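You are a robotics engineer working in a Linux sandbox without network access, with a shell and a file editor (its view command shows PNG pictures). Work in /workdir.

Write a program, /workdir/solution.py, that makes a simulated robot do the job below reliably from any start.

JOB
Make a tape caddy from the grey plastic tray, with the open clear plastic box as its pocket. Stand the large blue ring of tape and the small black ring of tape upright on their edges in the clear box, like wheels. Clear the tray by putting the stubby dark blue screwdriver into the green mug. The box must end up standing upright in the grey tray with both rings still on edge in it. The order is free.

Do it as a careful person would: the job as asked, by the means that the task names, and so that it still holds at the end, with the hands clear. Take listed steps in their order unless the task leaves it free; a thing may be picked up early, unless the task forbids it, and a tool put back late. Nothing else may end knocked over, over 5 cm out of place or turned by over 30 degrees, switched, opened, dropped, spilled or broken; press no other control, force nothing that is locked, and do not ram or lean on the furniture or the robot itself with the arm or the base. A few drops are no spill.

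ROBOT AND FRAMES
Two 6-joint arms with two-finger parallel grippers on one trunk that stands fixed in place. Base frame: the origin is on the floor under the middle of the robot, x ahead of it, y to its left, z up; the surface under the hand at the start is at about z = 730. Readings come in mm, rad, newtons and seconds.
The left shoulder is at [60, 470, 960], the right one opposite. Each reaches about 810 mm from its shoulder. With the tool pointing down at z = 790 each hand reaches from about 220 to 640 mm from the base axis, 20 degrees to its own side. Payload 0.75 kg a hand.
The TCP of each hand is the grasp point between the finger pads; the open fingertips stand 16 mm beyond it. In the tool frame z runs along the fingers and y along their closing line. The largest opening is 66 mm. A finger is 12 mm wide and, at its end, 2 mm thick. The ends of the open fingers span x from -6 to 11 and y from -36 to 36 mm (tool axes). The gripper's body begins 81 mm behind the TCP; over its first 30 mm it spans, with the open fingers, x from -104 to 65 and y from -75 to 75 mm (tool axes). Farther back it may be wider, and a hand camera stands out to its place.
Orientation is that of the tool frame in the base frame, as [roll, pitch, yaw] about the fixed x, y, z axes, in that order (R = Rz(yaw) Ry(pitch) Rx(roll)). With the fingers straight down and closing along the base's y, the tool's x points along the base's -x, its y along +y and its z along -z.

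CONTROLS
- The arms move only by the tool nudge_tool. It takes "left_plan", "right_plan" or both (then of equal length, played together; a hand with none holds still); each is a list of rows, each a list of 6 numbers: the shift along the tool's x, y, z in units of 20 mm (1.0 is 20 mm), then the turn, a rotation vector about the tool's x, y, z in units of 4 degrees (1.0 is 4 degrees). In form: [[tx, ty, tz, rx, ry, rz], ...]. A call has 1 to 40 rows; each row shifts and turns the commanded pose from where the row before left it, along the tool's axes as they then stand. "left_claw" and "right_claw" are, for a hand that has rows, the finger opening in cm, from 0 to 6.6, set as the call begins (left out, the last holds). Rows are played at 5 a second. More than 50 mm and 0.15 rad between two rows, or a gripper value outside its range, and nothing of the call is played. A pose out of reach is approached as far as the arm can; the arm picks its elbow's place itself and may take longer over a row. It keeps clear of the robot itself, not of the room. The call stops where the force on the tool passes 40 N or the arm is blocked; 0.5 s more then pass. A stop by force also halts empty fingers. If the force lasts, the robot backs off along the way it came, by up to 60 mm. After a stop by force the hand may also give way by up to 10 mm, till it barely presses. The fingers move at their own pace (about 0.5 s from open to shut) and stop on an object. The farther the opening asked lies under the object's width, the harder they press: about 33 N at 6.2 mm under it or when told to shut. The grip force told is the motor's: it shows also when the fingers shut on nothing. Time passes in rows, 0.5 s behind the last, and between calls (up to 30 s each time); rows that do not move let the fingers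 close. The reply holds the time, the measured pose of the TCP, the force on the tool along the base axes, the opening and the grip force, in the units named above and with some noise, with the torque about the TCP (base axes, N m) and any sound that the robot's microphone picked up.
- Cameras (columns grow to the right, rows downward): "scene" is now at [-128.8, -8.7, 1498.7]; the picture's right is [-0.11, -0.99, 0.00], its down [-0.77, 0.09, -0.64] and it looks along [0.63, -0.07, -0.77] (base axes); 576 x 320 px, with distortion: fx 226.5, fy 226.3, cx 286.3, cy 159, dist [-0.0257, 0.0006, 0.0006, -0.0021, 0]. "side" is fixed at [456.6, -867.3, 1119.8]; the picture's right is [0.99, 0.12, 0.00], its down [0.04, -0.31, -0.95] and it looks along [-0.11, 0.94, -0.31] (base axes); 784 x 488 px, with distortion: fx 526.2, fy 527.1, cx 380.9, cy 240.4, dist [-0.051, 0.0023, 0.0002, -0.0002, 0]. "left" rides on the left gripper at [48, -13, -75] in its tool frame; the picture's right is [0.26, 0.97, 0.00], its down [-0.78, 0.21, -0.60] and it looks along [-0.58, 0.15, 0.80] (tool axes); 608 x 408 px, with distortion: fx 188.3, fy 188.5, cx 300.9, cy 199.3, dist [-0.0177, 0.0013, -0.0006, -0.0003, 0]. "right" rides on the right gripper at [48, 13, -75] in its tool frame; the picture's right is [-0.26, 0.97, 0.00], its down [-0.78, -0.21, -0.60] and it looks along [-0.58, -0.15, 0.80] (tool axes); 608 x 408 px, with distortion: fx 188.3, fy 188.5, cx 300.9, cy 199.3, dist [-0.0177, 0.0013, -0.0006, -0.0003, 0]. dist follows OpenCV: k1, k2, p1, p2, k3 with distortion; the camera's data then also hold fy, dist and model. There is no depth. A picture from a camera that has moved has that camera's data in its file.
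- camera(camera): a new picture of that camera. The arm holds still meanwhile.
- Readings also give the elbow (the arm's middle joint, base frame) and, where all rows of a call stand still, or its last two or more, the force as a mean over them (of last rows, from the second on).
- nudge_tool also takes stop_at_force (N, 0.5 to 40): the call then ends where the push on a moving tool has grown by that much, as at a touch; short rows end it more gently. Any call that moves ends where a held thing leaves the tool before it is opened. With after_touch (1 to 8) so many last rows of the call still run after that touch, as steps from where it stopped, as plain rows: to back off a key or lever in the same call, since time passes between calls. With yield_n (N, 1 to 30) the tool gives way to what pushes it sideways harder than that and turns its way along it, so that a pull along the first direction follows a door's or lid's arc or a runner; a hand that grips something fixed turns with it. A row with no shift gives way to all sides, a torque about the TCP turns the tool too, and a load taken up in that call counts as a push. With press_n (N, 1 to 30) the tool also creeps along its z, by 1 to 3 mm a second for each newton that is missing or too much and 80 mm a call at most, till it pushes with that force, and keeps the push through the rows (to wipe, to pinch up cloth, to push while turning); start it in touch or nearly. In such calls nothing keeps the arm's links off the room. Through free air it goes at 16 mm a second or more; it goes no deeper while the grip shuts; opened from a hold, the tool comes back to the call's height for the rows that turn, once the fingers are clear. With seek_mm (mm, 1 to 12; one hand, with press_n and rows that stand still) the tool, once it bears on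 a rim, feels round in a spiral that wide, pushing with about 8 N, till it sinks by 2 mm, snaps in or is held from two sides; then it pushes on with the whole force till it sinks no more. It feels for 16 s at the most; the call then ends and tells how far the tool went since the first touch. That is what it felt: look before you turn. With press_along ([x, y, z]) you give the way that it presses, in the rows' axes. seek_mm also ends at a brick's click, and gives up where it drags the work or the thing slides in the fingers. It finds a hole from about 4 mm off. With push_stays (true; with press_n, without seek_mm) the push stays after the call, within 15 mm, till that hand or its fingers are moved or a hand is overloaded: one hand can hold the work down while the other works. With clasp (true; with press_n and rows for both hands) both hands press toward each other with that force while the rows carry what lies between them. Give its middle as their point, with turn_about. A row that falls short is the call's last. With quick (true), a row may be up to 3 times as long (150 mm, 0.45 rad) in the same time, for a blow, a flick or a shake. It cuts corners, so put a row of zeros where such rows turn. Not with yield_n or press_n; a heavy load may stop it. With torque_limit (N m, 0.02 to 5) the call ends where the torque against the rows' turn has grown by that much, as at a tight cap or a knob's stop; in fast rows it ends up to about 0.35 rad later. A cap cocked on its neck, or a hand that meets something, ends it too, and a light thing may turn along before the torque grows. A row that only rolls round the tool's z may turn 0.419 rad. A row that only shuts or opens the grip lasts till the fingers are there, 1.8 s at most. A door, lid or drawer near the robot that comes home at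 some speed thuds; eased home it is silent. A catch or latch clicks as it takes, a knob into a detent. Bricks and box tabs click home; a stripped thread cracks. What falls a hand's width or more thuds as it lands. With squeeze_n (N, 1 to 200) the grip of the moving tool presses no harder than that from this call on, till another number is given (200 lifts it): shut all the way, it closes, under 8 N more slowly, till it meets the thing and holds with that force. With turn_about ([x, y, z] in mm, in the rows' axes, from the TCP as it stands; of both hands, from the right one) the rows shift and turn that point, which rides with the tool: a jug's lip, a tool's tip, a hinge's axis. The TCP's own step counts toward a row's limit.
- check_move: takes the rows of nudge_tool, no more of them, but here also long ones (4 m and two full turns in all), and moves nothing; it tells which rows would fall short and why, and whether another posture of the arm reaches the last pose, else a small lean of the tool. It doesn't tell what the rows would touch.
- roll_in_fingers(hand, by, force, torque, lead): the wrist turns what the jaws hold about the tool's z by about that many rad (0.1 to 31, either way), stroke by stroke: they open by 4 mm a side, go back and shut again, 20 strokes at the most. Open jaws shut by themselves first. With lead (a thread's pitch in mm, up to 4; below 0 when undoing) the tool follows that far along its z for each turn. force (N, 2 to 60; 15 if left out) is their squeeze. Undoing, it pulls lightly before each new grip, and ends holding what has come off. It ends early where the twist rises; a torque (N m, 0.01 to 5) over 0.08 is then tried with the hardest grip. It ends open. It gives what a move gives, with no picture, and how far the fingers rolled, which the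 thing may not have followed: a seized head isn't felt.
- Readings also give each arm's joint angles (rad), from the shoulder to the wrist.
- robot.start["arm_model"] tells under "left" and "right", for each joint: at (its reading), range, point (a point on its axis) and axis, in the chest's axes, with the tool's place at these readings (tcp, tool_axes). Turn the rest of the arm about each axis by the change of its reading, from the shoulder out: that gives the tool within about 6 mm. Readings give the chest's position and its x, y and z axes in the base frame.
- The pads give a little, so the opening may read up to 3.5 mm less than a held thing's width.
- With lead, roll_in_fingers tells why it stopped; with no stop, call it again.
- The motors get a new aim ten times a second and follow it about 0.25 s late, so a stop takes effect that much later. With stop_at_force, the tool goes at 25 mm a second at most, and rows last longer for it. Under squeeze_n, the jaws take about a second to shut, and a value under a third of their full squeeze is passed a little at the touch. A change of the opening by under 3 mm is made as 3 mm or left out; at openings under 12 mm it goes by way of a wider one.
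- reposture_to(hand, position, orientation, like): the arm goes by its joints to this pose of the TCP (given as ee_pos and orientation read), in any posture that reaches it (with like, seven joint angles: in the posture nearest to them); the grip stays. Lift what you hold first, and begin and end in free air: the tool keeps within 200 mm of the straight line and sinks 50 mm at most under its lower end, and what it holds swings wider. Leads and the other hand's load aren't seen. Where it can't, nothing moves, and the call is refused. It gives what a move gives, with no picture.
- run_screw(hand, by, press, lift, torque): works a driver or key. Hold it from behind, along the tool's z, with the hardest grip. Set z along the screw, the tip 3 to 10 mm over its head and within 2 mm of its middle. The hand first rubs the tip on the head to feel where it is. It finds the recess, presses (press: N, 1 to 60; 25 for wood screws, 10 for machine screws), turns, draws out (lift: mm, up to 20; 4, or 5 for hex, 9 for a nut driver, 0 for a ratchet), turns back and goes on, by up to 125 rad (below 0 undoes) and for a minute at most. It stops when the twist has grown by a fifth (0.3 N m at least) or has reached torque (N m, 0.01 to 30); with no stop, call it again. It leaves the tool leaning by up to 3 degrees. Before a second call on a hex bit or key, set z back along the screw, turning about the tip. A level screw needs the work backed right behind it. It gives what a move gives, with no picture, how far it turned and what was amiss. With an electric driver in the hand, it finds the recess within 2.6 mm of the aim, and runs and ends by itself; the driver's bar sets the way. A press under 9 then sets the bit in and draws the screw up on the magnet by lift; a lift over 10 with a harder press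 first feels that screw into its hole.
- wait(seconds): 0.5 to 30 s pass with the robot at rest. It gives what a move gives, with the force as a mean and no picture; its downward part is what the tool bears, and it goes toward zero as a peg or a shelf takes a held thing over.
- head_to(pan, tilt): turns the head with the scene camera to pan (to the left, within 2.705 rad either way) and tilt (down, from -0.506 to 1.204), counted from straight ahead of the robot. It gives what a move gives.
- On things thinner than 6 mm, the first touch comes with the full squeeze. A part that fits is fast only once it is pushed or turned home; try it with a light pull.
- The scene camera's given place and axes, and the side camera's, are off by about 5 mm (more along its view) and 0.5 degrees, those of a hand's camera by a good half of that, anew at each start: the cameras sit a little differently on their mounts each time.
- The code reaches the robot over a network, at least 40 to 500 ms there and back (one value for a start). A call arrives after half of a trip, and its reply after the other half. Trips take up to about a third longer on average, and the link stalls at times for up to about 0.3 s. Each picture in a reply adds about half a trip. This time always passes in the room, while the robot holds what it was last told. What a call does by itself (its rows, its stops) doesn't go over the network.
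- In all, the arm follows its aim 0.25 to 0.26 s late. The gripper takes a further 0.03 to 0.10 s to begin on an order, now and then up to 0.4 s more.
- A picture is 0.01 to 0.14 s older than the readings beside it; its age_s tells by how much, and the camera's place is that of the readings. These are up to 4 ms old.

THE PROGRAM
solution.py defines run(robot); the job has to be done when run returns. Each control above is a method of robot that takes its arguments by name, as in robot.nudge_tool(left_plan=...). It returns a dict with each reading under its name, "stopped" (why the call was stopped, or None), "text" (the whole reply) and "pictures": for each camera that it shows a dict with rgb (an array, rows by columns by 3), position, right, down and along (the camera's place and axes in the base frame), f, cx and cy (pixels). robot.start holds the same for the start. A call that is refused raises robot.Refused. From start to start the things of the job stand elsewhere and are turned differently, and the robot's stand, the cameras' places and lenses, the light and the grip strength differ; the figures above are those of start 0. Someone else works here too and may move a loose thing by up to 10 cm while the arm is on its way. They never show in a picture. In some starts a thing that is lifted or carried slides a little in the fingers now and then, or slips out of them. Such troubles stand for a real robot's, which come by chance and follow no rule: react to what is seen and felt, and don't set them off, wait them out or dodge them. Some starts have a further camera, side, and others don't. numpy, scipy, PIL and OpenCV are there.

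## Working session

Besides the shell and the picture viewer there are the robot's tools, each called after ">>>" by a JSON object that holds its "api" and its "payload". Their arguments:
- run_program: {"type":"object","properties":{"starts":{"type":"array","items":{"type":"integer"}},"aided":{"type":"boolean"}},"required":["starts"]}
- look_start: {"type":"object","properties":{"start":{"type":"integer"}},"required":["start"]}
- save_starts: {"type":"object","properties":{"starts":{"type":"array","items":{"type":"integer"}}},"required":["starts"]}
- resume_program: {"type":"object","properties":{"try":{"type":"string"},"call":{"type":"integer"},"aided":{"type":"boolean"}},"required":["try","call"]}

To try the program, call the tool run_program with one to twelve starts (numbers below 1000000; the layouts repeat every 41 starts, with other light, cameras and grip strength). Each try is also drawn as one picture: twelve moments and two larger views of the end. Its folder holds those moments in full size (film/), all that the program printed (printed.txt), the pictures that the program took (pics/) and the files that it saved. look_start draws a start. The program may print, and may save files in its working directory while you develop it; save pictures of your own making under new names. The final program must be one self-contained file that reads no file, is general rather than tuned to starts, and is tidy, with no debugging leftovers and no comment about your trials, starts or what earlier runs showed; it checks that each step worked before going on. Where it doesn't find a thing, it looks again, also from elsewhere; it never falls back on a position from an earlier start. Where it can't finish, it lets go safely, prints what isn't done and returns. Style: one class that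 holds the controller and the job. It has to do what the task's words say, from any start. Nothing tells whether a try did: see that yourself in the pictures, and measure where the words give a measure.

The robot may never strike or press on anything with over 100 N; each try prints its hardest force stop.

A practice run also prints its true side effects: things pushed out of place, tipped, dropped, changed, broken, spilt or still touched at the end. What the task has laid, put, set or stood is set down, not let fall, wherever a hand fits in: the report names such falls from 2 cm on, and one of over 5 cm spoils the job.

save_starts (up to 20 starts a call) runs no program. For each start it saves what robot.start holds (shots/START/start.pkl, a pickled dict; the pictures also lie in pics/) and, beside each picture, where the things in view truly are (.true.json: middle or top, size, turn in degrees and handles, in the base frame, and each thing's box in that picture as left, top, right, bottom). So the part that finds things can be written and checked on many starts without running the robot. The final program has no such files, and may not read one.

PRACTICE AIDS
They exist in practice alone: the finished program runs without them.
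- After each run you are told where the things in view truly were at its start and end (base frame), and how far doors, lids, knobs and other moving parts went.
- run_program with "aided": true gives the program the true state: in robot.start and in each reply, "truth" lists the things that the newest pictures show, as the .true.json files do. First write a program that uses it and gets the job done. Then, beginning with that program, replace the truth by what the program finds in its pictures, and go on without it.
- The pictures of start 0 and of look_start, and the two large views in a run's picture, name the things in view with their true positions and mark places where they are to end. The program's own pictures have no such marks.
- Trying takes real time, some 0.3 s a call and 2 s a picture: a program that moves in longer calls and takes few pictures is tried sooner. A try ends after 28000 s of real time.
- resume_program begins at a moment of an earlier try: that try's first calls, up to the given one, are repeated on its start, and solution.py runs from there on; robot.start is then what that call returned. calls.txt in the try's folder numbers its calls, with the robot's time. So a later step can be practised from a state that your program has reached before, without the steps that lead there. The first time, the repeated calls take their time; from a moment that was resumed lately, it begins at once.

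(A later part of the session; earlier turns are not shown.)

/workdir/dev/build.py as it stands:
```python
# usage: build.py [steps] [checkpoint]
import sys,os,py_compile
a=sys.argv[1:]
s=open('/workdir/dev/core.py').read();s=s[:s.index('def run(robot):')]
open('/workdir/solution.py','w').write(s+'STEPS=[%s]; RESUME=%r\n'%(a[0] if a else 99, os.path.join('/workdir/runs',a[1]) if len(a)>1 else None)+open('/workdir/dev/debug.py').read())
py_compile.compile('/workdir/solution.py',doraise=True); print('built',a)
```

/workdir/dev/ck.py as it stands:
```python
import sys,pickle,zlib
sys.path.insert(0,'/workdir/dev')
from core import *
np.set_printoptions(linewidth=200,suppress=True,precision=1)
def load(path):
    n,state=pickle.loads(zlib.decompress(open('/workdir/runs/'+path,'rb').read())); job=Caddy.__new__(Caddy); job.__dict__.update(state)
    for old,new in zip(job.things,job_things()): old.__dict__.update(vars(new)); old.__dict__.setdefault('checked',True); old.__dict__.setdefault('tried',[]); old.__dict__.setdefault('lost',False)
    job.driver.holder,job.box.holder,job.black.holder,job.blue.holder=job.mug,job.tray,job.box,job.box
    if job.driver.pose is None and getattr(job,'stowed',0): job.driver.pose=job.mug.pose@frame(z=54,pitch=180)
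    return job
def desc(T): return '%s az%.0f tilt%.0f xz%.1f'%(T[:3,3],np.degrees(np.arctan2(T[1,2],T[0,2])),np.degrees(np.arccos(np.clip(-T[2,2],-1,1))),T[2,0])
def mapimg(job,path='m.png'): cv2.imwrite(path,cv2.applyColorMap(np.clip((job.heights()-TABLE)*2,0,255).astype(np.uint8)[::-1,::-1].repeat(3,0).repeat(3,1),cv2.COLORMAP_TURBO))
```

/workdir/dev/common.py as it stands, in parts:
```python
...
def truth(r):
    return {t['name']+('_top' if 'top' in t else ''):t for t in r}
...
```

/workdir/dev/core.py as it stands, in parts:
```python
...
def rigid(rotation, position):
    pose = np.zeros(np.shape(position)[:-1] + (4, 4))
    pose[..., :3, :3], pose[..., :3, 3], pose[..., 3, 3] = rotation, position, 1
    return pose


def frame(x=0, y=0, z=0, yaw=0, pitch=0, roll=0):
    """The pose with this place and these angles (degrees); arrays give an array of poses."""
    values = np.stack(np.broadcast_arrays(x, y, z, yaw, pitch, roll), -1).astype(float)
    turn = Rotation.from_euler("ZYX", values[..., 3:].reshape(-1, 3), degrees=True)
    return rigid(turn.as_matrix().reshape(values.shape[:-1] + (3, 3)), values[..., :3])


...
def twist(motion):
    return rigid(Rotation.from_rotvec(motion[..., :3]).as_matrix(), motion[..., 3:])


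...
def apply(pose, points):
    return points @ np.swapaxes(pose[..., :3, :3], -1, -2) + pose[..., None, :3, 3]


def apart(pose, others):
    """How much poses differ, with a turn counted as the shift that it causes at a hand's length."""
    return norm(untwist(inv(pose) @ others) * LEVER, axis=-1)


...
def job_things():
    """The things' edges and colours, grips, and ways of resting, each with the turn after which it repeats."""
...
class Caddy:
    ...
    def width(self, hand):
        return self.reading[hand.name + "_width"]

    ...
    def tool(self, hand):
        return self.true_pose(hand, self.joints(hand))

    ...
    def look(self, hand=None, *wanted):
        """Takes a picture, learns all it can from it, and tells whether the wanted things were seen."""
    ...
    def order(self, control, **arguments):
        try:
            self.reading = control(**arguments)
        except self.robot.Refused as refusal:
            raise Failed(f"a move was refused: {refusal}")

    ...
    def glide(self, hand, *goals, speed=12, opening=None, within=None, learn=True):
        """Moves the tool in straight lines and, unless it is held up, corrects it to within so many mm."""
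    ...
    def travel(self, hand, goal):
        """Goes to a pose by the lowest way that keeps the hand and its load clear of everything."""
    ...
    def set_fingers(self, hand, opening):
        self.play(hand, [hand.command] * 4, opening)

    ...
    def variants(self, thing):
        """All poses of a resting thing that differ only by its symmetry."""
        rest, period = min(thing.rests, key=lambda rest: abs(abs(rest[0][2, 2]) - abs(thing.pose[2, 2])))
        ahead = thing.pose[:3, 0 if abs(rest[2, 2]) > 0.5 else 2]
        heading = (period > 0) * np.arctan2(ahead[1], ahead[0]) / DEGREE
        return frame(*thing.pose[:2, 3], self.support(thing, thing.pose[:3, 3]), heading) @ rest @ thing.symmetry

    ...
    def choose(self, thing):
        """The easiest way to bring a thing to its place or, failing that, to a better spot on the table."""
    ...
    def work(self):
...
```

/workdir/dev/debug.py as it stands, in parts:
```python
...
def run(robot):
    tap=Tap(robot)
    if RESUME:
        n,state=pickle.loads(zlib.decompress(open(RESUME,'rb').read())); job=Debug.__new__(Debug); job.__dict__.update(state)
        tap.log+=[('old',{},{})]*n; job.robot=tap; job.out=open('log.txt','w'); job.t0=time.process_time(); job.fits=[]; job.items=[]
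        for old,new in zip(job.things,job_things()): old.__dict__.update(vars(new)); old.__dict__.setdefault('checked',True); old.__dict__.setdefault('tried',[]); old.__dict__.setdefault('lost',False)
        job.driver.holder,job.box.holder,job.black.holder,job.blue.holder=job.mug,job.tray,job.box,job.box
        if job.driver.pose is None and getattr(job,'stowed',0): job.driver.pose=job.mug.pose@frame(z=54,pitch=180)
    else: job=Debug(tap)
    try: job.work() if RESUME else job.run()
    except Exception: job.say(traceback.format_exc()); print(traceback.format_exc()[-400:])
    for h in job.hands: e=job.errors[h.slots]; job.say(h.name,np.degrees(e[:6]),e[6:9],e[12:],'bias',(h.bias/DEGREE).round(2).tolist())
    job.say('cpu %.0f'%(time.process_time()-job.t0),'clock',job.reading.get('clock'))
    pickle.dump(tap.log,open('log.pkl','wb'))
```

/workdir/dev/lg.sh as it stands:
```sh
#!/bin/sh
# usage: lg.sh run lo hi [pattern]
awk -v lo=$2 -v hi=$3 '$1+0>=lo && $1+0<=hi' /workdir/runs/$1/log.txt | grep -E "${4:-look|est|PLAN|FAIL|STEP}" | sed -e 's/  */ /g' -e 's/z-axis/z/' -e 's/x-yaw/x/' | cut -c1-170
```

View /workdir/dev/m.png

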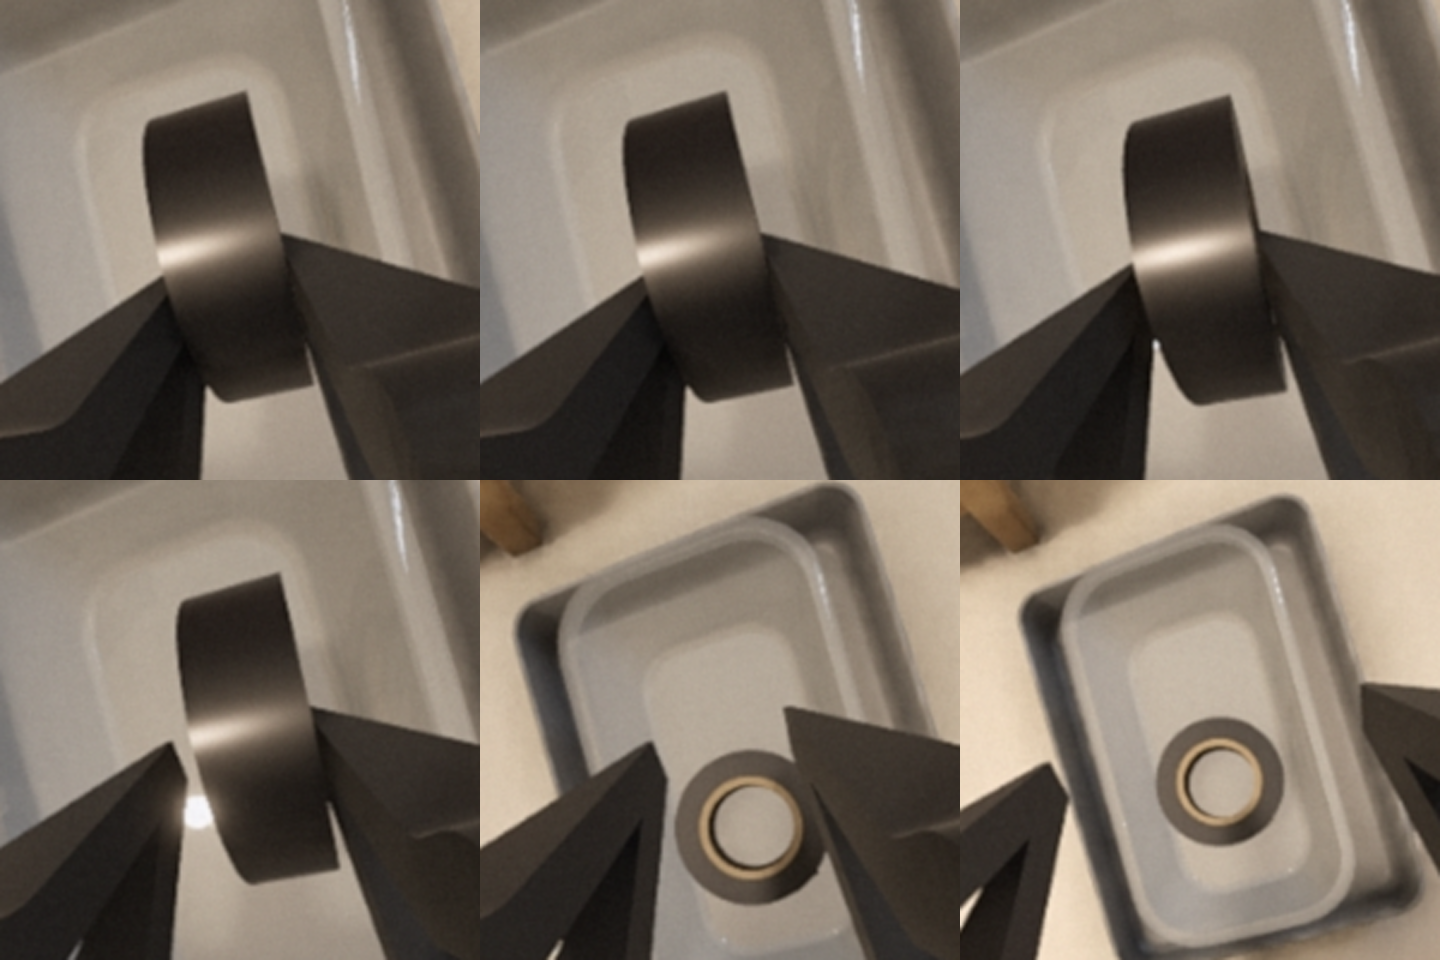

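```bash
cd /workdir/dev; python3 - <<'EOF'
import pickle,numpy as np
L=pickle.load(open('/workdir/runs/021_start62/log.pkl','rb'))
calls=[(L[n][0],L[n][1]) for n in range(187,190)]
src='''
CALLS=%r
def run(robot):
    def see(tag,q):
        r=robot.camera(camera='right')
        print(tag,q['right_ee_pos'],q['right_width'],[(t['centre'],t['yaw'],t['tilt']) for t in r['truth'] if t['name']=='insulating tape'])
    for name,k in CALLS:
        q=getattr(robot,name)(**k)
    see('open',q)
    q=robot.wait(seconds=5); see('wait',q)
    q=robot.nudge_tool(right_plan=[[0]*6]*4,right_claw=3.3); see('33',q)
    q=robot.nudge_tool(right_plan=[[1.1,-.05,-1.05,.27,.57,.3],[0]*6]); see('lead',q)
    for i in range(7):
        q=robot.nudge_tool(right_plan=[[.12,0,-.16,0,0,0],[0]*6]); see('up',q)
'''%calls
open('/workdir/solution.py','w').write(src)
EOF
```

```text
(no output)
```

>>> {"api": "resume_program", "payload": {"try": "021_start62", "call": 186, "aided": true}}

```text
start 62: the program ran to its end; ended at 415 s after 24 calls; force stops 0; side effects: black tape is still touched; picture: runs/024_start62/film.png
truly, at the start (base frame, mm): masking tape middle [360.0, 42.0, 742.0], turned 95.0 degrees; spares box top [362.0, -222.0, 734.0], turned 163.0 degrees; insulating tape middle [480.0, -340.0, 739.0], turned -93.0 degrees; stubby screwdriver middle [660.0, -150.0, 750.0], turned 180.0 degrees; mug middle [596.0, 285.0, 777.0], turned -35.0 degrees; spares box middle [362.0, -222.0, 760.0], turned 163.0 degrees; ball tray top [660.0, -150.0, 734.0], turned -90.0 degrees; lid middle [400.0, -450.0, 748.0], turned 180.0 degrees; sponge middle [595.0, 130.0, 746.0]
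truly, at the end (base frame, mm): masking tape middle [360.0, 42.0, 742.0], turned 95.0 degrees; spares box top [657.0, -152.0, 738.0], turned 0.0 degrees; insulating tape middle [657.0, -170.0, 796.0], turned -41.0 degrees; stubby screwdriver middle [586.0, 301.0, 784.0], turned 63.0 degrees; mug middle [596.0, 285.0, 777.0], turned -35.0 degrees; spares box middle [657.0, -152.0, 764.0], turned 0.0 degrees; ball tray top [660.0, -151.0, 734.0], turned -90.0 degrees; ball tray middle [660.0, -151.0, 746.0], turned -90.0 degrees; usb stick middle [636.0, -325.0, 734.0], turned -110.0 degrees; ball tube middle [710.0, 70.0, 797.0], turned 180.0 degrees; ball tube cap middle [710.0, 70.0, 868.0], turned 180.0 degrees; wooden riser middle [867.0, 12.0, 809.0], turned 180.0 degrees; sponge middle [595.0, 130.0, 746.0]; plastic tub middle [867.0, 12.0, 956.0], turned 180.0 degrees; top pedestal drawer middle [543.0, 30.0, 503.0], slid to 0.0 (shut 0.0, open 455.0); lid middle [400.0, -450.0, 748.0], turned 180.0 degrees
truly, parts that move: top pedestal drawer slides from 0 (shut) to 455 (open) mm: 0 at the start, 0 to 0 on the way, 0 at the end
open [647.5, -156.6, 785.9] 27.5 [([658.0, -164.0, 769.0], -35.0, 87)]
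wait [647.1, -156.4, 785.1] 27.5 [([653.0, -164.0, 768.0], -17.0, 86)]
33 [647.2, -156.4, 785.2] 32.7 [([653.0, -166.0, 768.0], -13.0, 87)]
lead [647.9, -156.1, 788.3] 32.7 [([655.0, -169.0, 770.0], -40.0, 77)]
up [647.5, -156.1, 789.3] 32.7 [([655.0, -169.0, 771.0], -39.0, 77)]
up [647.9, -155.9, 792.7] 32.7 [([655.0, -169.0, 774.0], -39.0, 76)]
up [648.7, -155.8, 799.5] 32.7 [([656.0, -169.0, 781.0], -41.0, 75)]
up [648.1, -156.1, 801.5] 32.7 [([656.0, -170.0, 783.0], -39.0, 76)]
up [646.9, -156.8, 802.9] 32.7 [([655.0, -170.0, 785.0], -36.0, 76)]
up [648.3, -155.9, 809.5] 32.7 [([656.0, -170.0, 791.0], -40.0, 75)]
up [648.6, -155.8, 814.7] 32.7 [([657.0, -170.0, 796.0], -41.0, 74)]
```

```bash
cd /workdir/dev; python3 - <<'EOF'
import glob,cv2,numpy as np
fs=sorted(glob.glob('/workdir/runs/024_start62/pics/*right.png'))[-11:]
ims=[cv2.resize(cv2.imread(f)[80:260,220:400],None,fx=2.6,fy=2.6,interpolation=cv2.INTER_CUBIC) for f in (fs[2],fs[3],fs[-1])]
ims=[(255*(i/255.)**.6).astype(np.uint8) for i in ims]
cv2.imwrite('m.png',np.hstack(ims))
EOF
```

```text
(no output)
```

View /workdir/dev/m.png

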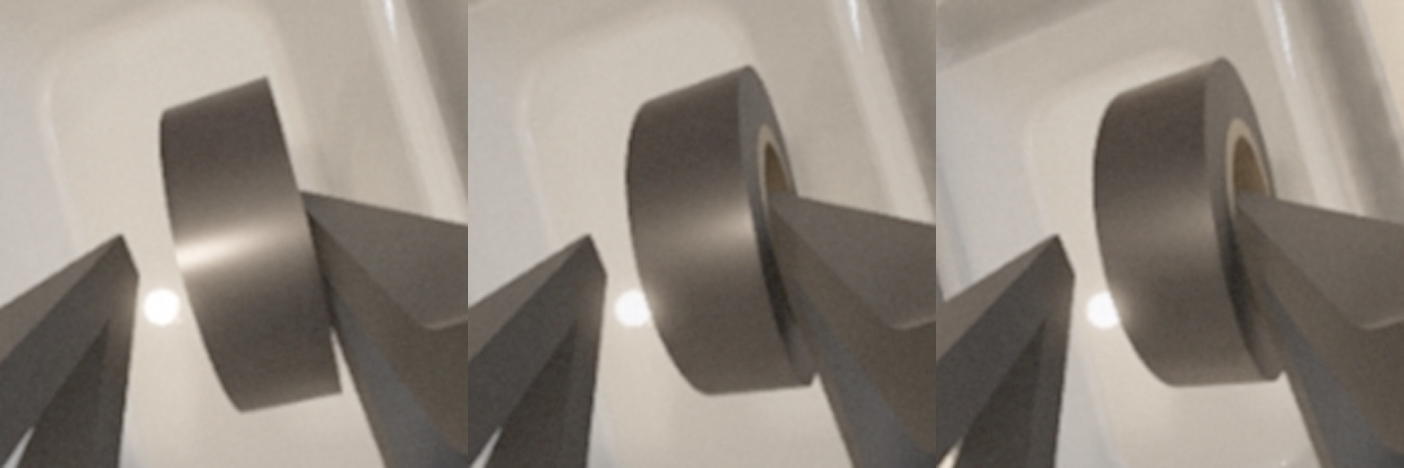

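```bash
cd /workdir/dev; cat > xb.py <<'EOF'
# usage: xb.py experiment.py checkpoint
import sys,subprocess,py_compile
subprocess.run(['python3','build.py','99',sys.argv[2]])
s=open('/workdir/solution.py').read().replace('try: job.work() if RESUME else job.run()','try: experiment(job)').replace("    pickle.dump(tap.log,open('log.pkl','wb'))\n","")
open('/workdir/solution.py','w').write(s+'\n'+open(sys.argv[1]).read()); py_compile.compile('/workdir/solution.py',doraise=True)
EOF
cat > x1.py <<'EOF'
def experiment(job):
    h,th,R=job.right,job.black,job.robot; rng=np.random.default_rng(1); out=open('x.txt','w')
    def fingers(o,sq=200,n=4): job.order(R.nudge_tool,right_plan=[[0]*6]*n,right_claw=o/10,squeeze_n=sq)
    def true():
        R.camera(camera='right'); t=R.truth['black ring']; return np.array(t['centre']),t['tilt']
    plan=job.choose(th); tool=plan.tool; job.travel(h,tool@frame(z=-95)); job.look(h,th)
    tools=job.variants(th)@plan.grip; tool=tools[np.argmin(apart(tool,tools))]
    job.glide(h,tool@frame(z=-40),within=1.5); job.glide(h,tool,within=1.5); fingers(0,10,7); p0,_=true(); T0=job.tool(h); fingers(33)
    zero=apply(inv(T0),p0[None])[0]; p=p0; base=frame(*(T0[:3,3]-tool[:3,3])*[1,1,0])@tool
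    for i in range(200):
        sq=[200,200,16,8][i%4]
        shift=(p-p0)*[1,1,0]; along=base[:3,0]*(shift@base[:3,0])
        goal=frame(*along)@base@frame(x=rng.uniform(-5,5),z=rng.uniform(-4,3))
        job.glide(h,goal,within=2); fingers(0,sq,4 if sq==200 else 7); w=job.width(h); f=job.reading['right_finger_force']
        fingers(33); p,tilt=true(); lat=(apply(inv(job.tool(h)),p[None])[0]-zero)
        print(i,sq,w,f,lat,tilt,'STUCK' if abs(lat[1])>4 else '',file=out,flush=True)
        if abs(tilt-90)>40: break
        k=0
        while abs(lat[1])>4 and k<6:
            k+=1
            if k%2: fingers(0,5,9); fingers(33); how='regrip'
            else: fingers(0,200); fingers(33); how='hard'
            p,tilt=true(); lat=(apply(inv(job.tool(h)),p[None])[0]-zero); print('   ',how,lat,tilt,file=out,flush=True)
EOF
python3 xb.py x1.py 021_start62/ck160.pkl
```

```text
built ['99', '021_start62/ck160.pkl']
```

>>> {"api": "resume_program", "payload": {"try": "021_start62", "call": 160, "aided": true}}

```text
start 62: the program ran to its end; ended at 1451 s after 877 calls; force stops 0; side effects: none; picture: runs/025_start62/film.png
truly, at the start (base frame, mm): masking tape middle [360.0, 42.0, 742.0], turned 95.0 degrees; spares box top [362.0, -222.0, 734.0], turned 163.0 degrees; insulating tape middle [480.0, -340.0, 739.0], turned -93.0 degrees; stubby screwdriver middle [660.0, -150.0, 750.0], turned 180.0 degrees; mug middle [596.0, 285.0, 777.0], turned -35.0 degrees; spares box middle [362.0, -222.0, 760.0], turned 163.0 degrees; ball tray top [660.0, -150.0, 734.0], turned -90.0 degrees; lid middle [400.0, -450.0, 748.0], turned 180.0 degrees; sponge middle [595.0, 130.0, 746.0]
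truly, at the end (base frame, mm): masking tape middle [360.0, 42.0, 742.0], turned 95.0 degrees; spares box top [659.0, -148.0, 738.0], turned -4.0 degrees; insulating tape middle [399.0, -359.0, 761.0], turned -151.0 degrees; stubby screwdriver middle [586.0, 301.0, 784.0], turned 63.0 degrees; mug middle [596.0, 285.0, 777.0], turned -35.0 degrees; spares box middle [659.0, -148.0, 764.0], turned -4.0 degrees; ball tray top [660.0, -151.0, 734.0], turned -90.0 degrees; lid middle [400.0, -450.0, 748.0], turned 180.0 degrees; usb stick middle [636.0, -325.0, 734.0], turned -110.0 degrees; ball tray middle [660.0, -151.0, 746.0], turned -90.0 degrees
truly, parts that move: top pedestal drawer slides from 0 (shut) to 455 (open) mm: 0 at the start, 0 to 0 on the way, 0 at the end; middle pedestal drawer slides from 0 (shut) to 455 (open) mm: 0 at the start, 0 to 0 on the way, 0 at the end
```

```bash
cd /workdir/runs/025_start62; head -24 x.txt; grep -A3 STUCK x.txt | head -40; python3 - <<'EOF'
import re,numpy as np,collections
D=collections.defaultdict(list)
for l in open('x.txt'):
    a=l.replace('[',' ').replace(']',' ').split()
    if a[0].isdigit(): D[a[1]].append([float(v) for v in a[2:8]])
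for k,v in D.items():
    v=np.array(v); print(k,len(v),'w',np.percentile(v[:,0],[0,50,100]),'f',np.median(v[:,1]),'lat',np.percentile(v[:,3],[0,10,50,90,100]),'x',np.percentile(v[:,2],[0,10,50,90,100]))
EOF
```

```text
0 200 17.8 32.8 [25.2  0.7 -1.5] 90 
1 200 17.8 33.2 [-15.9   1.3  -0.9] 90 
2 16 18.6 15.4 [ 6.1 -1.3  2.4] 90 
3 8 18.6 7.6 [-3.6 -0.5  4.6] 90 
4 200 18.1 33.1 [ 0.1 -0.6  8.3] 90 
5 200 18.1 33.3 [-4.1 -0.8  2.4] 90 
6 16 18.6 16.3 [ 3.2 -0.3  2.2] 90 
7 8 18.9 9.1 [0.9 1.1 4.7] 90 
8 200 18.1 33.3 [4.1 0.6 4.5] 90 
9 200 18.1 33.1 [3.5 1.2 3.8] 90 
10 16 18.6 14.4 [-2.  -0.4  4.7] 90 
11 8 18.6 8.8 [ 2.9  0.8 -0.1] 90 
12 200 18.1 33.4 [-4.6 -0.3  2.7] 90 
13 200 18.1 33.1 [-0.8 -0.1  6.3] 90 
14 16 18.4 14.7 [ 5.6 -2.4 -0.8] 90 
15 8 18.9 9.1 [-0.2 -0.5  6.5] 90 
16 200 16.7 32.7 [-0.9  0.7 -1.5] 90 
17 200 17.8 33.3 [-0.6 -1.4  0.4] 90 
18 16 18.6 14.6 [ 2.6 -0.2  3. ] 90 
19 8 18.9 9.5 [ 1.  -0.7  9.9] 90 
20 200 18.1 33.3 [-1.7 -0.2  1.1] 90 
21 200 18.4 33.2 [-0.2 -0.7  6.5] 90 
22 16 18.6 15.0 [-2.8 -0.5  4.6] 90 
23 8 18.9 9.7 [ 1.  -1.   2.1] 90 
60 200 16.7 33.0 [-0.1  6.2 -1.1] 90 STUCK
    regrip [-0.4  3.7 -3.6] 90
61 200 18.4 32.4 [-2.3  4.   4.4] 90 
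62 16 18.6 14.2 [2. 3. 4.] 90 
--
71 8 18.9 9.9 [1.2 4.3 6.8] 90 STUCK
    regrip [2.4 2.4 7.7] 90
72 200 18.4 33.1 [0.8 0.7 1.3] 90 
73 200 18.1 32.7 [2.7 3.2 0.9] 90 
--
80 200 17.3 32.8 [ 1.3 -4.3 -1.4] 90 STUCK
    regrip [ 1.2 -4.7 -0.5] 90
    hard [-0.2 -5.9  0.1] 90
    regrip [-0.5 -6.6  2. ] 90
--
107 8 18.9 9.1 [-0.5 -4.9  1.2] 90 STUCK
    regrip [-0.4 -2.9  2.1] 90
108 200 18.1 33.5 [5.4 1.8 3.7] 90 
109 200 18.1 33.7 [-5.1 -1.9  2.7] 90 
--
172 200 18.4 32.9 [ 0.1 -4.   0.8] 90 STUCK
    regrip [-0.2 -4.   0.4] 90
    hard [ 0.2 -4.8  0.3] 90
    regrip [ 1.2 -4.4 -0.2] 90
--
176 200 18.4 32.5 [ 1.4 -4.6  5. ] 90 STUCK
    regrip [-0.1 -3.   5.5] 90
177 200 18.1 33.3 [ 5.4 -1.9  1.5] 90 
178 16 18.6 15.2 [ 0.9 -0.3  2.1] 90 
200 100 w [16.7 18.1 18.4] f 33.0 lat [-4.6  -2.13 -0.25  2.31  6.2 ] x [-54.4   -5.1    0.65   5.41  67.1 ]
16 50 w [18.1 18.6 18.6] f 15.1 lat [-3.5  -2.4  -0.4   1.18  3.4 ] x [-35.5   -4.8    1.45   6.15  40.2 ]
8 50 w [17.8 18.6 18.9] f 8.9 lat [-4.9  -2.32 -0.5   1.73  4.3 ] x [-16.6   -4.32   0.15   4.94   6.7 ]
```

```bash
cd /workdir/runs; python3 - <<'EOF'
import re,glob
for name in ('black ring','blue ring'):
  rows=[]
  for d in sorted(glob.glob('01[2569]_*')+glob.glob('021_*')):
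    t=open(d+'/log.txt').read()
    for m in re.finditer(r'PLAN %s right final hold (\d)(.*?)(?=STEP|\Z)'%name,t,re.S):
        w=re.findall(r'fingers 0 ([\d.]+)',m[2]); w2=re.findall(r'glide.* w ([\d.]+)\n.*fingers [1-9]',m[2]); sh=re.findall(r'HELD.*?sh\[(.*?)\]',m[2])
        if w and w2: rows.append('%s:h%s %s>%s'%(d[1:].replace('_start','_'),m[1],w[0],w2[0]))
  print(name,'; '.join(rows))
EOF
awk '$1+0==$1 && $2==200 {gsub(/[][]/," "); print $3, $7}' 025_start62/x.txt | sort -k2 -n | awk '{printf "%s@%s ", $1,$2}'
```

```text
black ring 12_2:h0 18.3>18.3; 12_3:h0 18.3>18.3; 12_4:h0 18.1>18.1; 12_5:h0 18.2>18.2; 12_6:h0 18.2>18.2; 12_9:h0 18.2>18.2; 15_10:h0 18.4>18.4; 15_11:h0 18.1>18.1; 15_12:h0 18.2>18.2; 15_13:h0 18.4>18.4; 15_14:h0 18.2>18.2; 15_15:h0 18.4>18.3; 15_7:h0 18.2>18.2; 15_8:h0 18.2>18.1; 16_16:h0 18.4>18.4; 16_17:h0 18.5>18.5; 16_18:h0 17.9>17.9; 16_19:h0 18.2>18.2; 16_20:h0 18.6>18.2; 16_21:h0 18.3>18.3; 16_22:h0 18.0>18.0; 16_23:h0 18.1>18.1; 16_24:h0 18.2>18.2; 16_25:h0 18.0>18.0; 16_26:h0 18.2>18.2; 16_27:h0 18.4>18.4; 19_102:h0 18.3>18.3; 19_124:h0 18.2>18.2; 19_135:h0 17.6>17.8; 19_146:h0 18.2>18.2; 19_28:h0 18.4>18.4; 19_29:h0 18.0>18.0; 19_47:h0 18.2>18.2; 19_47:h0 18.2>18.2; 19_58:h0 18.2>18.2; 19_69:h0 18.4>18.1; 19_91:h0 18.5>18.5; 21_124:h0 18.2>18.2; 21_22:h0 18.2>18.2; 21_29:h0 18.0>18.0; 21_46:h0 18.2>18.2; 21_47:h0 18.4>18.4; 21_50:h0 18.2>17.8; 21_54:h0 18.2>18.2; 21_58:h0 18.1>18.1; 21_62:h0 16.7>16.5; 21_66:h0 18.0>18.0
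blue ring 12_2:h1 16.2>16.2; 12_3:h1 16.2>15.7; 12_4:h1 16.3>15.5; 12_5:h1 18.4>17.7; 12_6:h1 18.4>18.2; 12_9:h1 16.5>16.2; 15_10:h1 18.4>18.0; 15_11:h1 16.8>16.6; 15_12:h1 17.1>16.8; 15_13:h1 16.3>16.0; 15_14:h1 16.2>15.2; 15_14:h1 16.5>15.8; 15_15:h1 16.6>15.6; 15_7:h1 17.9>17.8; 15_8:h1 17.8>17.6; 16_16:h1 18.4>18.4; 16_17:h1 18.9>18.7; 16_18:h1 18.7>18.3; 16_19:h1 16.1>15.3; 16_20:h1 16.3>16.3; 16_21:h1 17.6>17.6; 16_22:h1 17.8>17.5; 16_23:h1 18.1>17.6; 16_24:h1 17.2>17.2; 16_25:h1 18.0>17.4; 16_26:h1 18.7>18.5; 16_27:h1 17.3>17.3; 19_102:h1 16.5>16.2; 19_124:h1 18.5>17.9; 19_135:h1 16.6>16.4; 19_146:h1 17.7>17.4; 19_28:h1 16.4>16.4; 19_29:h1 18.4>18.0; 19_47:h1 18.4>18.4; 19_58:h1 18.5>18.4; 19_69:h1 16.5>15.4; 19_91:h1 18.5>18.5; 21_124:h1 18.5>17.9; 21_22:h1 18.0>18.0; 21_29:h1 16.6>15.5; 21_46:h1 18.4>17.8; 21_47:h1 18.2>18.2; 21_50:h1 18.5>18.5; 21_54:h1 16.4>15.3; 21_58:h1 18.5>18.4; 21_62:h1 17.6>15.1; 21_62:h0 22.1>21.9; 21_66:h1 18.0>18.0
17.8@-1.8 17.3@-1.6 16.7@-1.5 16.7@-1.5 17.8@-1.5 17.3@-1.4 16.7@-1.1 17.8@-0.9 17.8@-0.9 18.4@-0.9 17.8@-0.8 17.8@-0.8 17.8@-0.8 17.8@-0.4 18.1@-0.3 18.1@-0.2 18.1@-0.1 18.1@-0.1 17.8@-0. 18.1@0.2 18.1@0.2 17.8@0.4 18.1@0.5 18.4@0.7 18.1@0.8 18.4@0.8 18.1@0.9 18.1@1. 18.1@1.1 18.1@1.1 18.1@1.2 18.4@1.3 18.4@1.3 18.1@1.4 18.1@1.4 18.1@1.5 18.1@1.6 18.1@1.7 18.1@1.8 18.1@1.8 18.1@1.8 18.1@1.9 18.1@2. 18.4@2.2 18.1@2.3 18.1@2.4 18.4@2.4 18.1@2.6 18.1@2.7 18.1@2.7 18.1@2.7 18.1@2.8 18.4@3.1 18.4@3.1 18.1@3.2 18.1@3.4 18.4@3.4 18.1@3.5 18.1@3.6 18.1@3.7 18.1@3.8 18.1@4.2 18.1@4.2 18.1@4.2 18.4@4.2 18.1@4.3 18.1@4.4 18.1@4.4 18.4@4.4 18.1@4.5 18.1@4.6 18.4@4.6 18.1@4.7 18.1@4.8 18.4@5. 18.1@5.1 18.1@5.3 18.1@5.6 18.1@5.6 18.4@5.6 18.1@5.8 18.1@5.8 18.1@5.9 18.1@6.1 18.1@6.1 18.1@6.3 18.1@6.3 18.1@6.3 18.4@6.4 18.4@6.5 18.1@6.6 18.1@6.8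 18.4@6.8 18.1@6.9 18.1@7.4 18.4@7.4 18.1@7.6 18.4@7.9 18.1@8.2 18.1@8.3 
```

```bash
cd /workdir/dev; export OMP_NUM_THREADS=1; python3 gap.py 021; grep -n "PLAN blue" ../runs/021_start22/log.txt; ./lg.sh 021_start22 165 200 'est|glide|fingers|HELD|STEP'
```

```text
021_start22 [ 679.9 -176.9  832.9] az58 tilt71 xz0.6 yz0.76 rim 7.2 black 16.3 strain 0.3 moved [-24. -13.] -17.0
021_start29 [ 646.5 -272.1  830.6] az71 tilt74 xz0.6 yz0.75 rim 4.3 black 18.5 strain 1.3 moved [-5. -1.] -2.0
021_start46 [ 684.6 -219.6  831.4] az67 tilt71 xz0.6 yz0.74 rim 6.7 black 17.9 strain 0.4 moved [2. 0.] 1.0
021_start47 [ 688.4 -221.8  830.6] az60 tilt70 xz0.6 yz0.75 rim 5.7 black 14.6 strain 0.6 moved [3. 0.] 1.0
021_start50 [ 676.1 -172.3  836.1] az58 tilt71 xz0.5 yz0.77 rim 10.8 black 23.8 strain 0.0 moved [ 1. -2.] 2.0
021_start54 [ 677.7 -167.1  835.7] az67 tilt79 xz0.5 yz0.87 rim 4.6 black 20.0 strain 1.2 moved [0. 0.] 0.0
021_start58 [ 691.2 -274.8  829.6] az58 tilt69 xz0.6 yz0.72 rim 6.0 black 15.5 strain 0.5 moved [0. 0.] 0.0
021_start62 [ 502.1 -152.1  819. ] az93 tilt75 xz0.7 yz0.62 rim 51.0 black 124.2 strain 0.0 moved [193.   3.] -61.0
021_start66 [ 650.2 -168.7  824. ] az66 tilt64 xz0.7 yz0.59 rim 5.8 black 17.8 strain 0.4 moved [ 3. -2.] -1.0
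021_start124 [ 692.3 -213.2  832.2] az64 tilt73 xz0.6 yz0.74 rim 5.4 black 28.9 strain 0.7 moved [ 0. -1.] 0.0
183:155 PLAN blue ring right final hold 1 cost 2.82 [399.9  41.7 752.4] az96 tilt32 xz-0.5 cpu 29
165 look r [] HELD 0.87/0.6 n1 rot[1.6 0.2 0.2] sh[ 0.9 1.2 -2.2] w18.0
165 est [443.6 45.4 775.3] z 148.8 0.9 x 94.8 | true [441.0, 51.0, 773.0] 11.0 1 [760.0, 786.0]
168 look r ['box'] HELD 0.79/0.6 n1 rot[-0.3 0.1 0.2] sh[-0.1 0.2 -0.1] w18.0 [box?45 0.00/0.0]
168 est [ 651.4 -156.1 734.1] z -147.2 0.2 x -5.7 | true [648.0, -143.0, 764.0] 172.0 0 [734.0, 795.0]
168 est [ 650.4 -166.7 871.1] z -95.1 90.3 x -4.8 | true [651.0, -158.0, 870.0] 176.0 89 [791.0, 948.0]
170 look r ['box'] HELD 0.96/0.6 n1 rot[ 0.5 -0.2 -0.4] sh[ 0.1 -0.1 -0.2] w18.0 tra 0.97/0.6 bla 1.00/1.0 [box?45 0.77/0.8] box 0.78/0.8
170 est [ 650.8 -155.4 734.1] z -158.2 0.3 x -6.5 | true [648.0, -143.0, 764.0] 172.0 0 [734.0, 795.0]
170 est [ 505.2 -114.6 940.3] z -117.5 47.2 x -121.5 | true [505.0, -108.0, 938.0] 155.0 46 [887.0, 989.0]
172 look r ['box'] HELD 0.79/0.6 n1 rot[-0.4 0.1 0.2] sh[-0.1 0.1 0.1] w18.0 [box?45 0.00/0.0]
172 est [ 650.8 -155.4 734.1] z -158.2 0.3 x -6.5 | true [648.0, -143.0, 764.0] 172.0 0 [734.0, 795.0]
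172 est [ 648.6 -163.7 872.8] z -96.1 91.1 x -5.1 | true [650.0, -154.0, 871.0] 175.0 90 [793.0, 950.0]
174 glide r [ 678.6 -176. 894.1] az57 tilt70 xz0.6 err [ 0.9 -1.1 -0.4] [-0.3 -0.2 -0.2] n2 F [15.5 3.4 -8.1] w 18.0
175 glide r [ 678.6 -176. 876.1] az57 tilt70 xz0.6 err [-0.9 0.2 -0.4] [ 0. -0.1 -0.6] n1 F [-13.8 -4.1 4.8] w 18.0
176 glide r [ 678.6 -176. 856.1] az57 tilt70 xz0.6 err [-1.1 1.3 0.2] [0.2 0.2 0. ] n1 F [-21.3 -4.9 5.7] w 18.0
180 glide r [ 678.6 -176. 836.1] az57 tilt70 xz0.6 err [-0.4 -1. -2. ] [ 0.1 -0.1 0.2] n4 F [ -2.6 -1.3 -10.3] w 18.0
181 glide r [ 678.6 -176. 829.6] az57 tilt70 xz0.6 err [ 0.1 -0.8 2. ] [-0. -0. 0.] n1 F [-19.8 -6.9 7.8] w 18.0
182 fingers 24.0 24.0 [ 679.1 -175.6 832.8]
183 fingers 40 40.0 [ 678.8 -175.6 832.3]
184 glide r [ 648.6 -223.4 852.2] az58 tilt71 xz0.6 err [ 0.3 0.6 -0.3] [0.4 0.2 0.2] n1 F [ 20.7 5.1 -10.9] w 40.0
185 glide r [ 633.5 -247.4 882.2] az58 tilt71 xz0.6 err [ 0.4 -0.6 1.7] [ 0.2 0.2 -0.2] n1 F [18.4 4.5 -9.1] w 66.0
186 est [ 626. -181. 793.7] z 71.4 90.0 x 148.4 | true [627.0, -172.0, 792.0] 162.0 90 [723.0, 861.0]
186 STEP blue ring
189 est [ 651.5 -156.2 734.1] z -157.9 0.3 x -6.4 | true [643.0, -157.0, 764.0] 170.0 0 [734.0, 795.0]
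```

```bash
cd /workdir/dev; cat > rp.py <<'EOF'
# usage: rp.py RUN lo hi name [split call]
import pickle,numpy as np,sys
L=pickle.load(open('/workdir/runs/%s/log.pkl'%sys.argv[1],'rb')); calls=[]
for n in range(int(sys.argv[2]),int(sys.argv[3])+1):
    if L[n][0]=='camera': continue
    k=L[n][1]
    if sys.argv[5:] and n==int(sys.argv[5]): calls+=[('nudge_tool',{'right_plan':k['right_plan'][i:i+2]}) for i in range(0,len(k['right_plan']),2)]
    else: calls.append((L[n][0],k))
open('/workdir/solution.py','w').write('''
CALLS=%r
def run(robot):
    def see(q):
        r=robot.camera(camera='right')
        print(q['right_ee_pos'],q['right_width'],[(t['centre'],t['yaw'],t['tilt']) for t in r['truth'] if t['name']==%r])
    see(robot.start)
    for name,k in CALLS: see(getattr(robot,name)(**k))
'''%(calls,sys.argv[4]))
EOF
python3 rp.py 021_start22 182 184 "masking tape" 184
```

```text
(no output)
```

>>> {"api": "resume_program", "payload": {"try": "021_start22", "call": 181, "aided": true}}

```text
start 22: the program ran to its end; ended at 445 s after 17 calls; force stops 0; side effects: masking tape is still touched; picture: runs/026_start22/film.png
truly, at the start (base frame, mm): masking tape middle [443.0, 54.0, 742.0], turned 13.0 degrees; spares box top [402.0, -189.0, 734.0], turned -10.0 degrees; insulating tape middle [547.0, -356.0, 739.0], turned -23.0 degrees; stubby screwdriver middle [660.0, -150.0, 750.0], turned 180.0 degrees; mug middle [485.0, 277.0, 777.0], turned 178.0 degrees; spares box middle [402.0, -189.0, 760.0], turned -10.0 degrees; ball tray top [660.0, -150.0, 734.0], turned -90.0 degrees; sponge middle [595.0, 130.0, 746.0]; ball tube cap middle [710.0, 70.0, 868.0], turned 180.0 degrees; lid middle [400.0, -450.0, 748.0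], turned 180.0 degrees; ball tube middle [710.0, 70.0, 797.0], turned 180.0 degrees
truly, at the end (base frame, mm): masking tape middle [637.0, -184.0, 801.0], turned 166.0 degrees; spares box top [643.0, -159.0, 738.0], turned 172.0 degrees; insulating tape middle [676.0, -148.0, 769.0], turned -3.0 degrees; stubby screwdriver middle [508.0, 282.0, 783.0], turned 71.0 degrees; mug middle [485.0, 277.0, 777.0], turned 178.0 degrees; spares box middle [643.0, -159.0, 764.0], turned 172.0 degrees; ball tray top [662.0, -150.0, 734.0], turned -90.0 degrees; ball tray middle [662.0, -150.0, 746.0], turned -90.0 degrees; usb stick middle [636.0, -325.0, 734.0], turned -110.0 degrees; ball tube cap middle [710.0, 70.0, 868.0], turned 180.0 degrees; ball tube middle [710.0, 70.0, 797.0], turned 180.0 degrees; wooden riser middle [867.0, 12.0, 809.0], turned 180.0 degrees; plastic tub middle [867.0, 12.0, 956.0], turned 180.0 degrees; lid middle [400.0, -450.0, 748.0], turned 180.0 degrees; sponge middle [595.0, 130.0, 746.0]; gamepad plug middle [723.0, -561.0, 742.0], turned 13.0 degrees
truly, parts that move: top pedestal drawer slides from 0 (shut) to 455 (open) mm: 0 at the start, 0 to 0 on the way, 0 at the end; middle pedestal drawer slides from 0 (shut) to 455 (open) mm: 0 at the start, 0 to 0 on the way, 0 at the end
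[682.4, -177.2, 831.4] 18.0 [([651.0, -156.0, 795.0], 176.0, 89)]
[683.2, -176.2, 833.0] 24.0 [([651.0, -159.0, 794.0], 180.0, 87)]
[683.1, -176.1, 832.5] 40.0 [([653.0, -162.0, 794.0], 174.0, 90)]
[681.5, -181.1, 834.3] 40.0 [([646.0, -163.0, 792.0], 173.0, 89)]
[673.4, -192.6, 838.4] 40.0 [([643.0, -166.0, 794.0], 170.0, 92)]
[663.7, -206.9, 844.2] 40.0 [([643.0, -172.0, 797.0], 167.0, 95)]
[657.0, -219.7, 848.5] 40.0 [([639.0, -184.0, 801.0], 167.0, 95)]
[653.3, -223.9, 850.2] 40.0 [([638.0, -184.0, 801.0], 166.0, 94)]
[653.1, -224.0, 850.3] 40.0 [([637.0, -184.0, 801.0], 166.0, 94)]
```

```bash
cd /workdir/dev; python3 - <<'EOF'
import glob,cv2,numpy as np
fs=sorted(glob.glob('/workdir/runs/026_start22/pics/*right.png'))[-9:]
ims=[cv2.resize(cv2.imread(f)[40:340,130:500],None,fx=1.35,fy=1.35,interpolation=cv2.INTER_CUBIC) for f in (fs[0],fs[2],fs[3],fs[4],fs[5],fs[-1])]
ims=[(255*(i/255.)**.7).astype(np.uint8) for i in ims]
cv2.imwrite('m.png',np.vstack([np.hstack(ims[:3]),np.hstack(ims[3:])]))
EOF
```

```text
(no output)
```

View /workdir/dev/m.png

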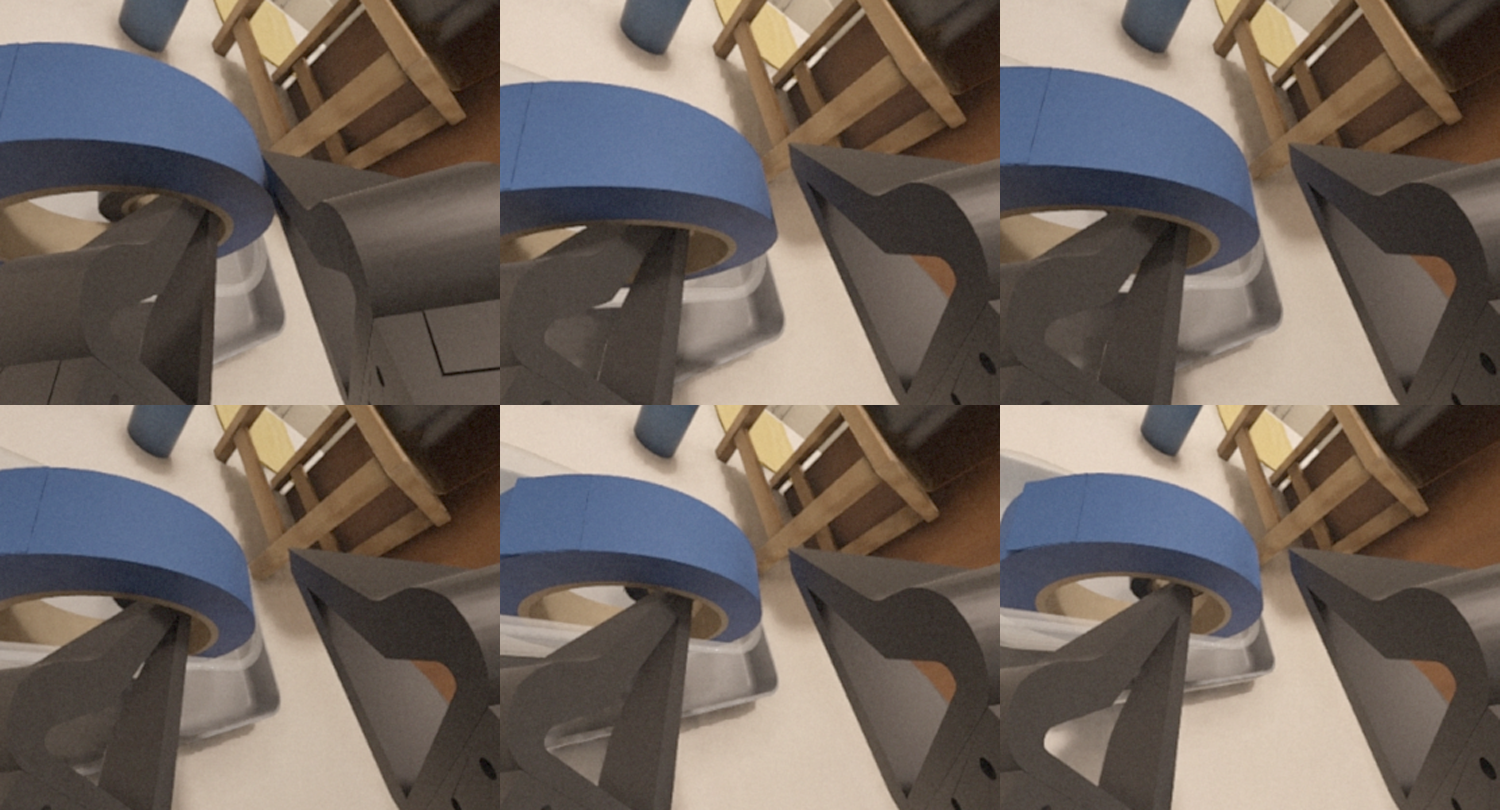

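```bash
cd /workdir/dev; cat > cl.py <<'EOF'
from ck import *
def dense(width):
    sections = np.array([[-80, -26, 24, 7, 30], [-57, -26, 24, 6.6, 30], [-35, -19, 20, 4.5, 23], [16, -4, 10, 0, 2.5]])
    rows = [[np.interp(z, sections[:, 0], column) for column in sections.T] for z in range(-80, 17, 2)]
    return np.array([[x, side * (width / 2 + y), z] for z, *s in rows for x in np.linspace(*s[:2],7) for y in np.linspace(*s[2:],4) for side in (-1, 1)])
blue=job_things()[1]; H=blue.holds[1]
def gap(T,w):
    P=apply(T,dense(w)); r=norm(P[:,:2],axis=1); a=np.abs(P[:,2])-12.5; b=np.abs(r-48.7)-7.1
    d=np.hypot(np.maximum(a,0),np.maximum(b,0))+np.minimum(np.maximum(a,b),0); return d[r<48.7].min() if (r<48.7).any() else 99, d[r>=48.7].min()
for k,g in enumerate(H.grips[:5]):
    print(k,g[:3,3],g[:3,2],'closed',np.round(gap(g,17),1))
    for w in (40,46):
        print('  w',w,'tool axis',[round(gap(g@frame(z=-s),w)[0],1) for s in (0,8,16,24,32)],'ring axis',[round(gap(frame(z=s)@g,w)[0],1) for s in (0,8,16,24)],'outer',round(gap(g,w)[1],1))
EOF
python3 cl.py | sed 's/np.float64//g'
```

```text
0 [ -1.7 -47.2   9.9] [ 0.5  0.  -0.8] closed [-0.4 -0.1]
  w 40 tool axis [(7.6), (8.4), (9.1), (9.7), (10.3)] ring axis [(7.6), (11.4), (12.7), (14.6)] outer 11.4
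  w 46 tool axis [(9.2), (10.2), (11.0), (11.8), (12.4)] ring axis [(9.2), (13.4), (15.5), (17.5)] outer 14.4
1 [ -0.8 -47.2  10. ] [ 0.4  0.  -0.9] closed [ 0.6 -0.1]
  w 40 tool axis [(9.7), (10.2), (10.7), (11.1), (12.2)] ring axis [(9.7), (12.4), (12.7), (14.5)] outer 11.4
  w 46 tool axis [(11.6), (12.4), (13.0), (13.5), (14.3)] ring axis [(11.6), (14.8), (15.5), (17.5)] outer 14.4
2 [  3.  -47.2   9.5] [ 0.  0. -1.] closed [ 2.3 -0.1]
  w 40 tool axis [(13.1), (13.5), (13.5), (14.4), (18.8)] ring axis [(13.1), (13.5), (13.5), (14.4)] outer 11.4
  w 46 tool axis [(15.8), (16.2), (16.4), (17.2), (20.9)] ring axis [(15.8), (16.2), (16.4), (17.2)] outer 14.4
3 [  6.2 -47.2   7.4] [-0.4  0.  -0.9] closed [-0.5 -0.1]
  w 40 tool axis [(7.3), (8.7), (9.9), (10.8), (12.2)] ring axis [(7.3), (11.0), (12.7), (14.5)] outer 11.4
  w 46 tool axis [(9.0), (10.5), (11.9), (13.1), (14.3)] ring axis [(9.0), (13.1), (15.5), (17.5)] outer 14.4
4 [  6.8 -47.2   6.7] [-0.5  0.  -0.8] closed [-1.6 -0.1]
  w 40 tool axis [(4.8), (6.4), (7.8), (9.1), (10.3)] ring axis [(4.8), (9.5), (12.7), (14.6)] outer 11.4
  w 46 tool axis [(6.2), (7.9), (9.5), (11.0), (12.4)] ring axis [(6.2), (11.2), (15.5), (17.5)] outer 14.4
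```

```bash
cd /workdir/dev; cat > x2.py <<'EOF'
def experiment(job):
    h,R=job.right,job.robot
    L=pickle.load(open('/workdir/runs/021_start22/log.pkl','rb')); cmd=None
    for name,k,r in L[:182]:
        if name=='reposture_to' and k['hand']=='right': cmd=rigid(Rotation.from_euler('xyz',k['orientation']).as_matrix(),np.array(k['position']))
        for row in np.array(k.get('right_plan',[])): cmd=cmd@twist(np.r_[row[3:]*4*DEGREE,row[:3]*20])
    h.command=cmd; job.reading=R.start; h.bias*=.5
    def see(tag):
        R.camera(camera='right'); t=R.truth['blue ring']; print(tag,job.tool(h)[:3,3],job.width(h),t['centre'],t['yaw'],t['tilt'])
    see('start')
    for o in (21,24,30,40): job.set_fingers(h,o); see('open')
    T=job.tool(h)
    for s in (6,12,20,30,45): job.glide(h,T@frame(x=-.53*s,z=-.85*s),speed=10); see('out')
EOF
ls ../runs/021_start22/ck*; python3 xb.py x2.py 021_start22/ck155.pkl
```

```text
../runs/021_start22/ck029.pkl
../runs/021_start22/ck050.pkl
../runs/021_start22/ck083.pkl
../runs/021_start22/ck110.pkl
../runs/021_start22/ck130.pkl
../runs/021_start22/ck155.pkl
../runs/021_start22/ck186.pkl
built ['99', '021_start22/ck155.pkl']
```

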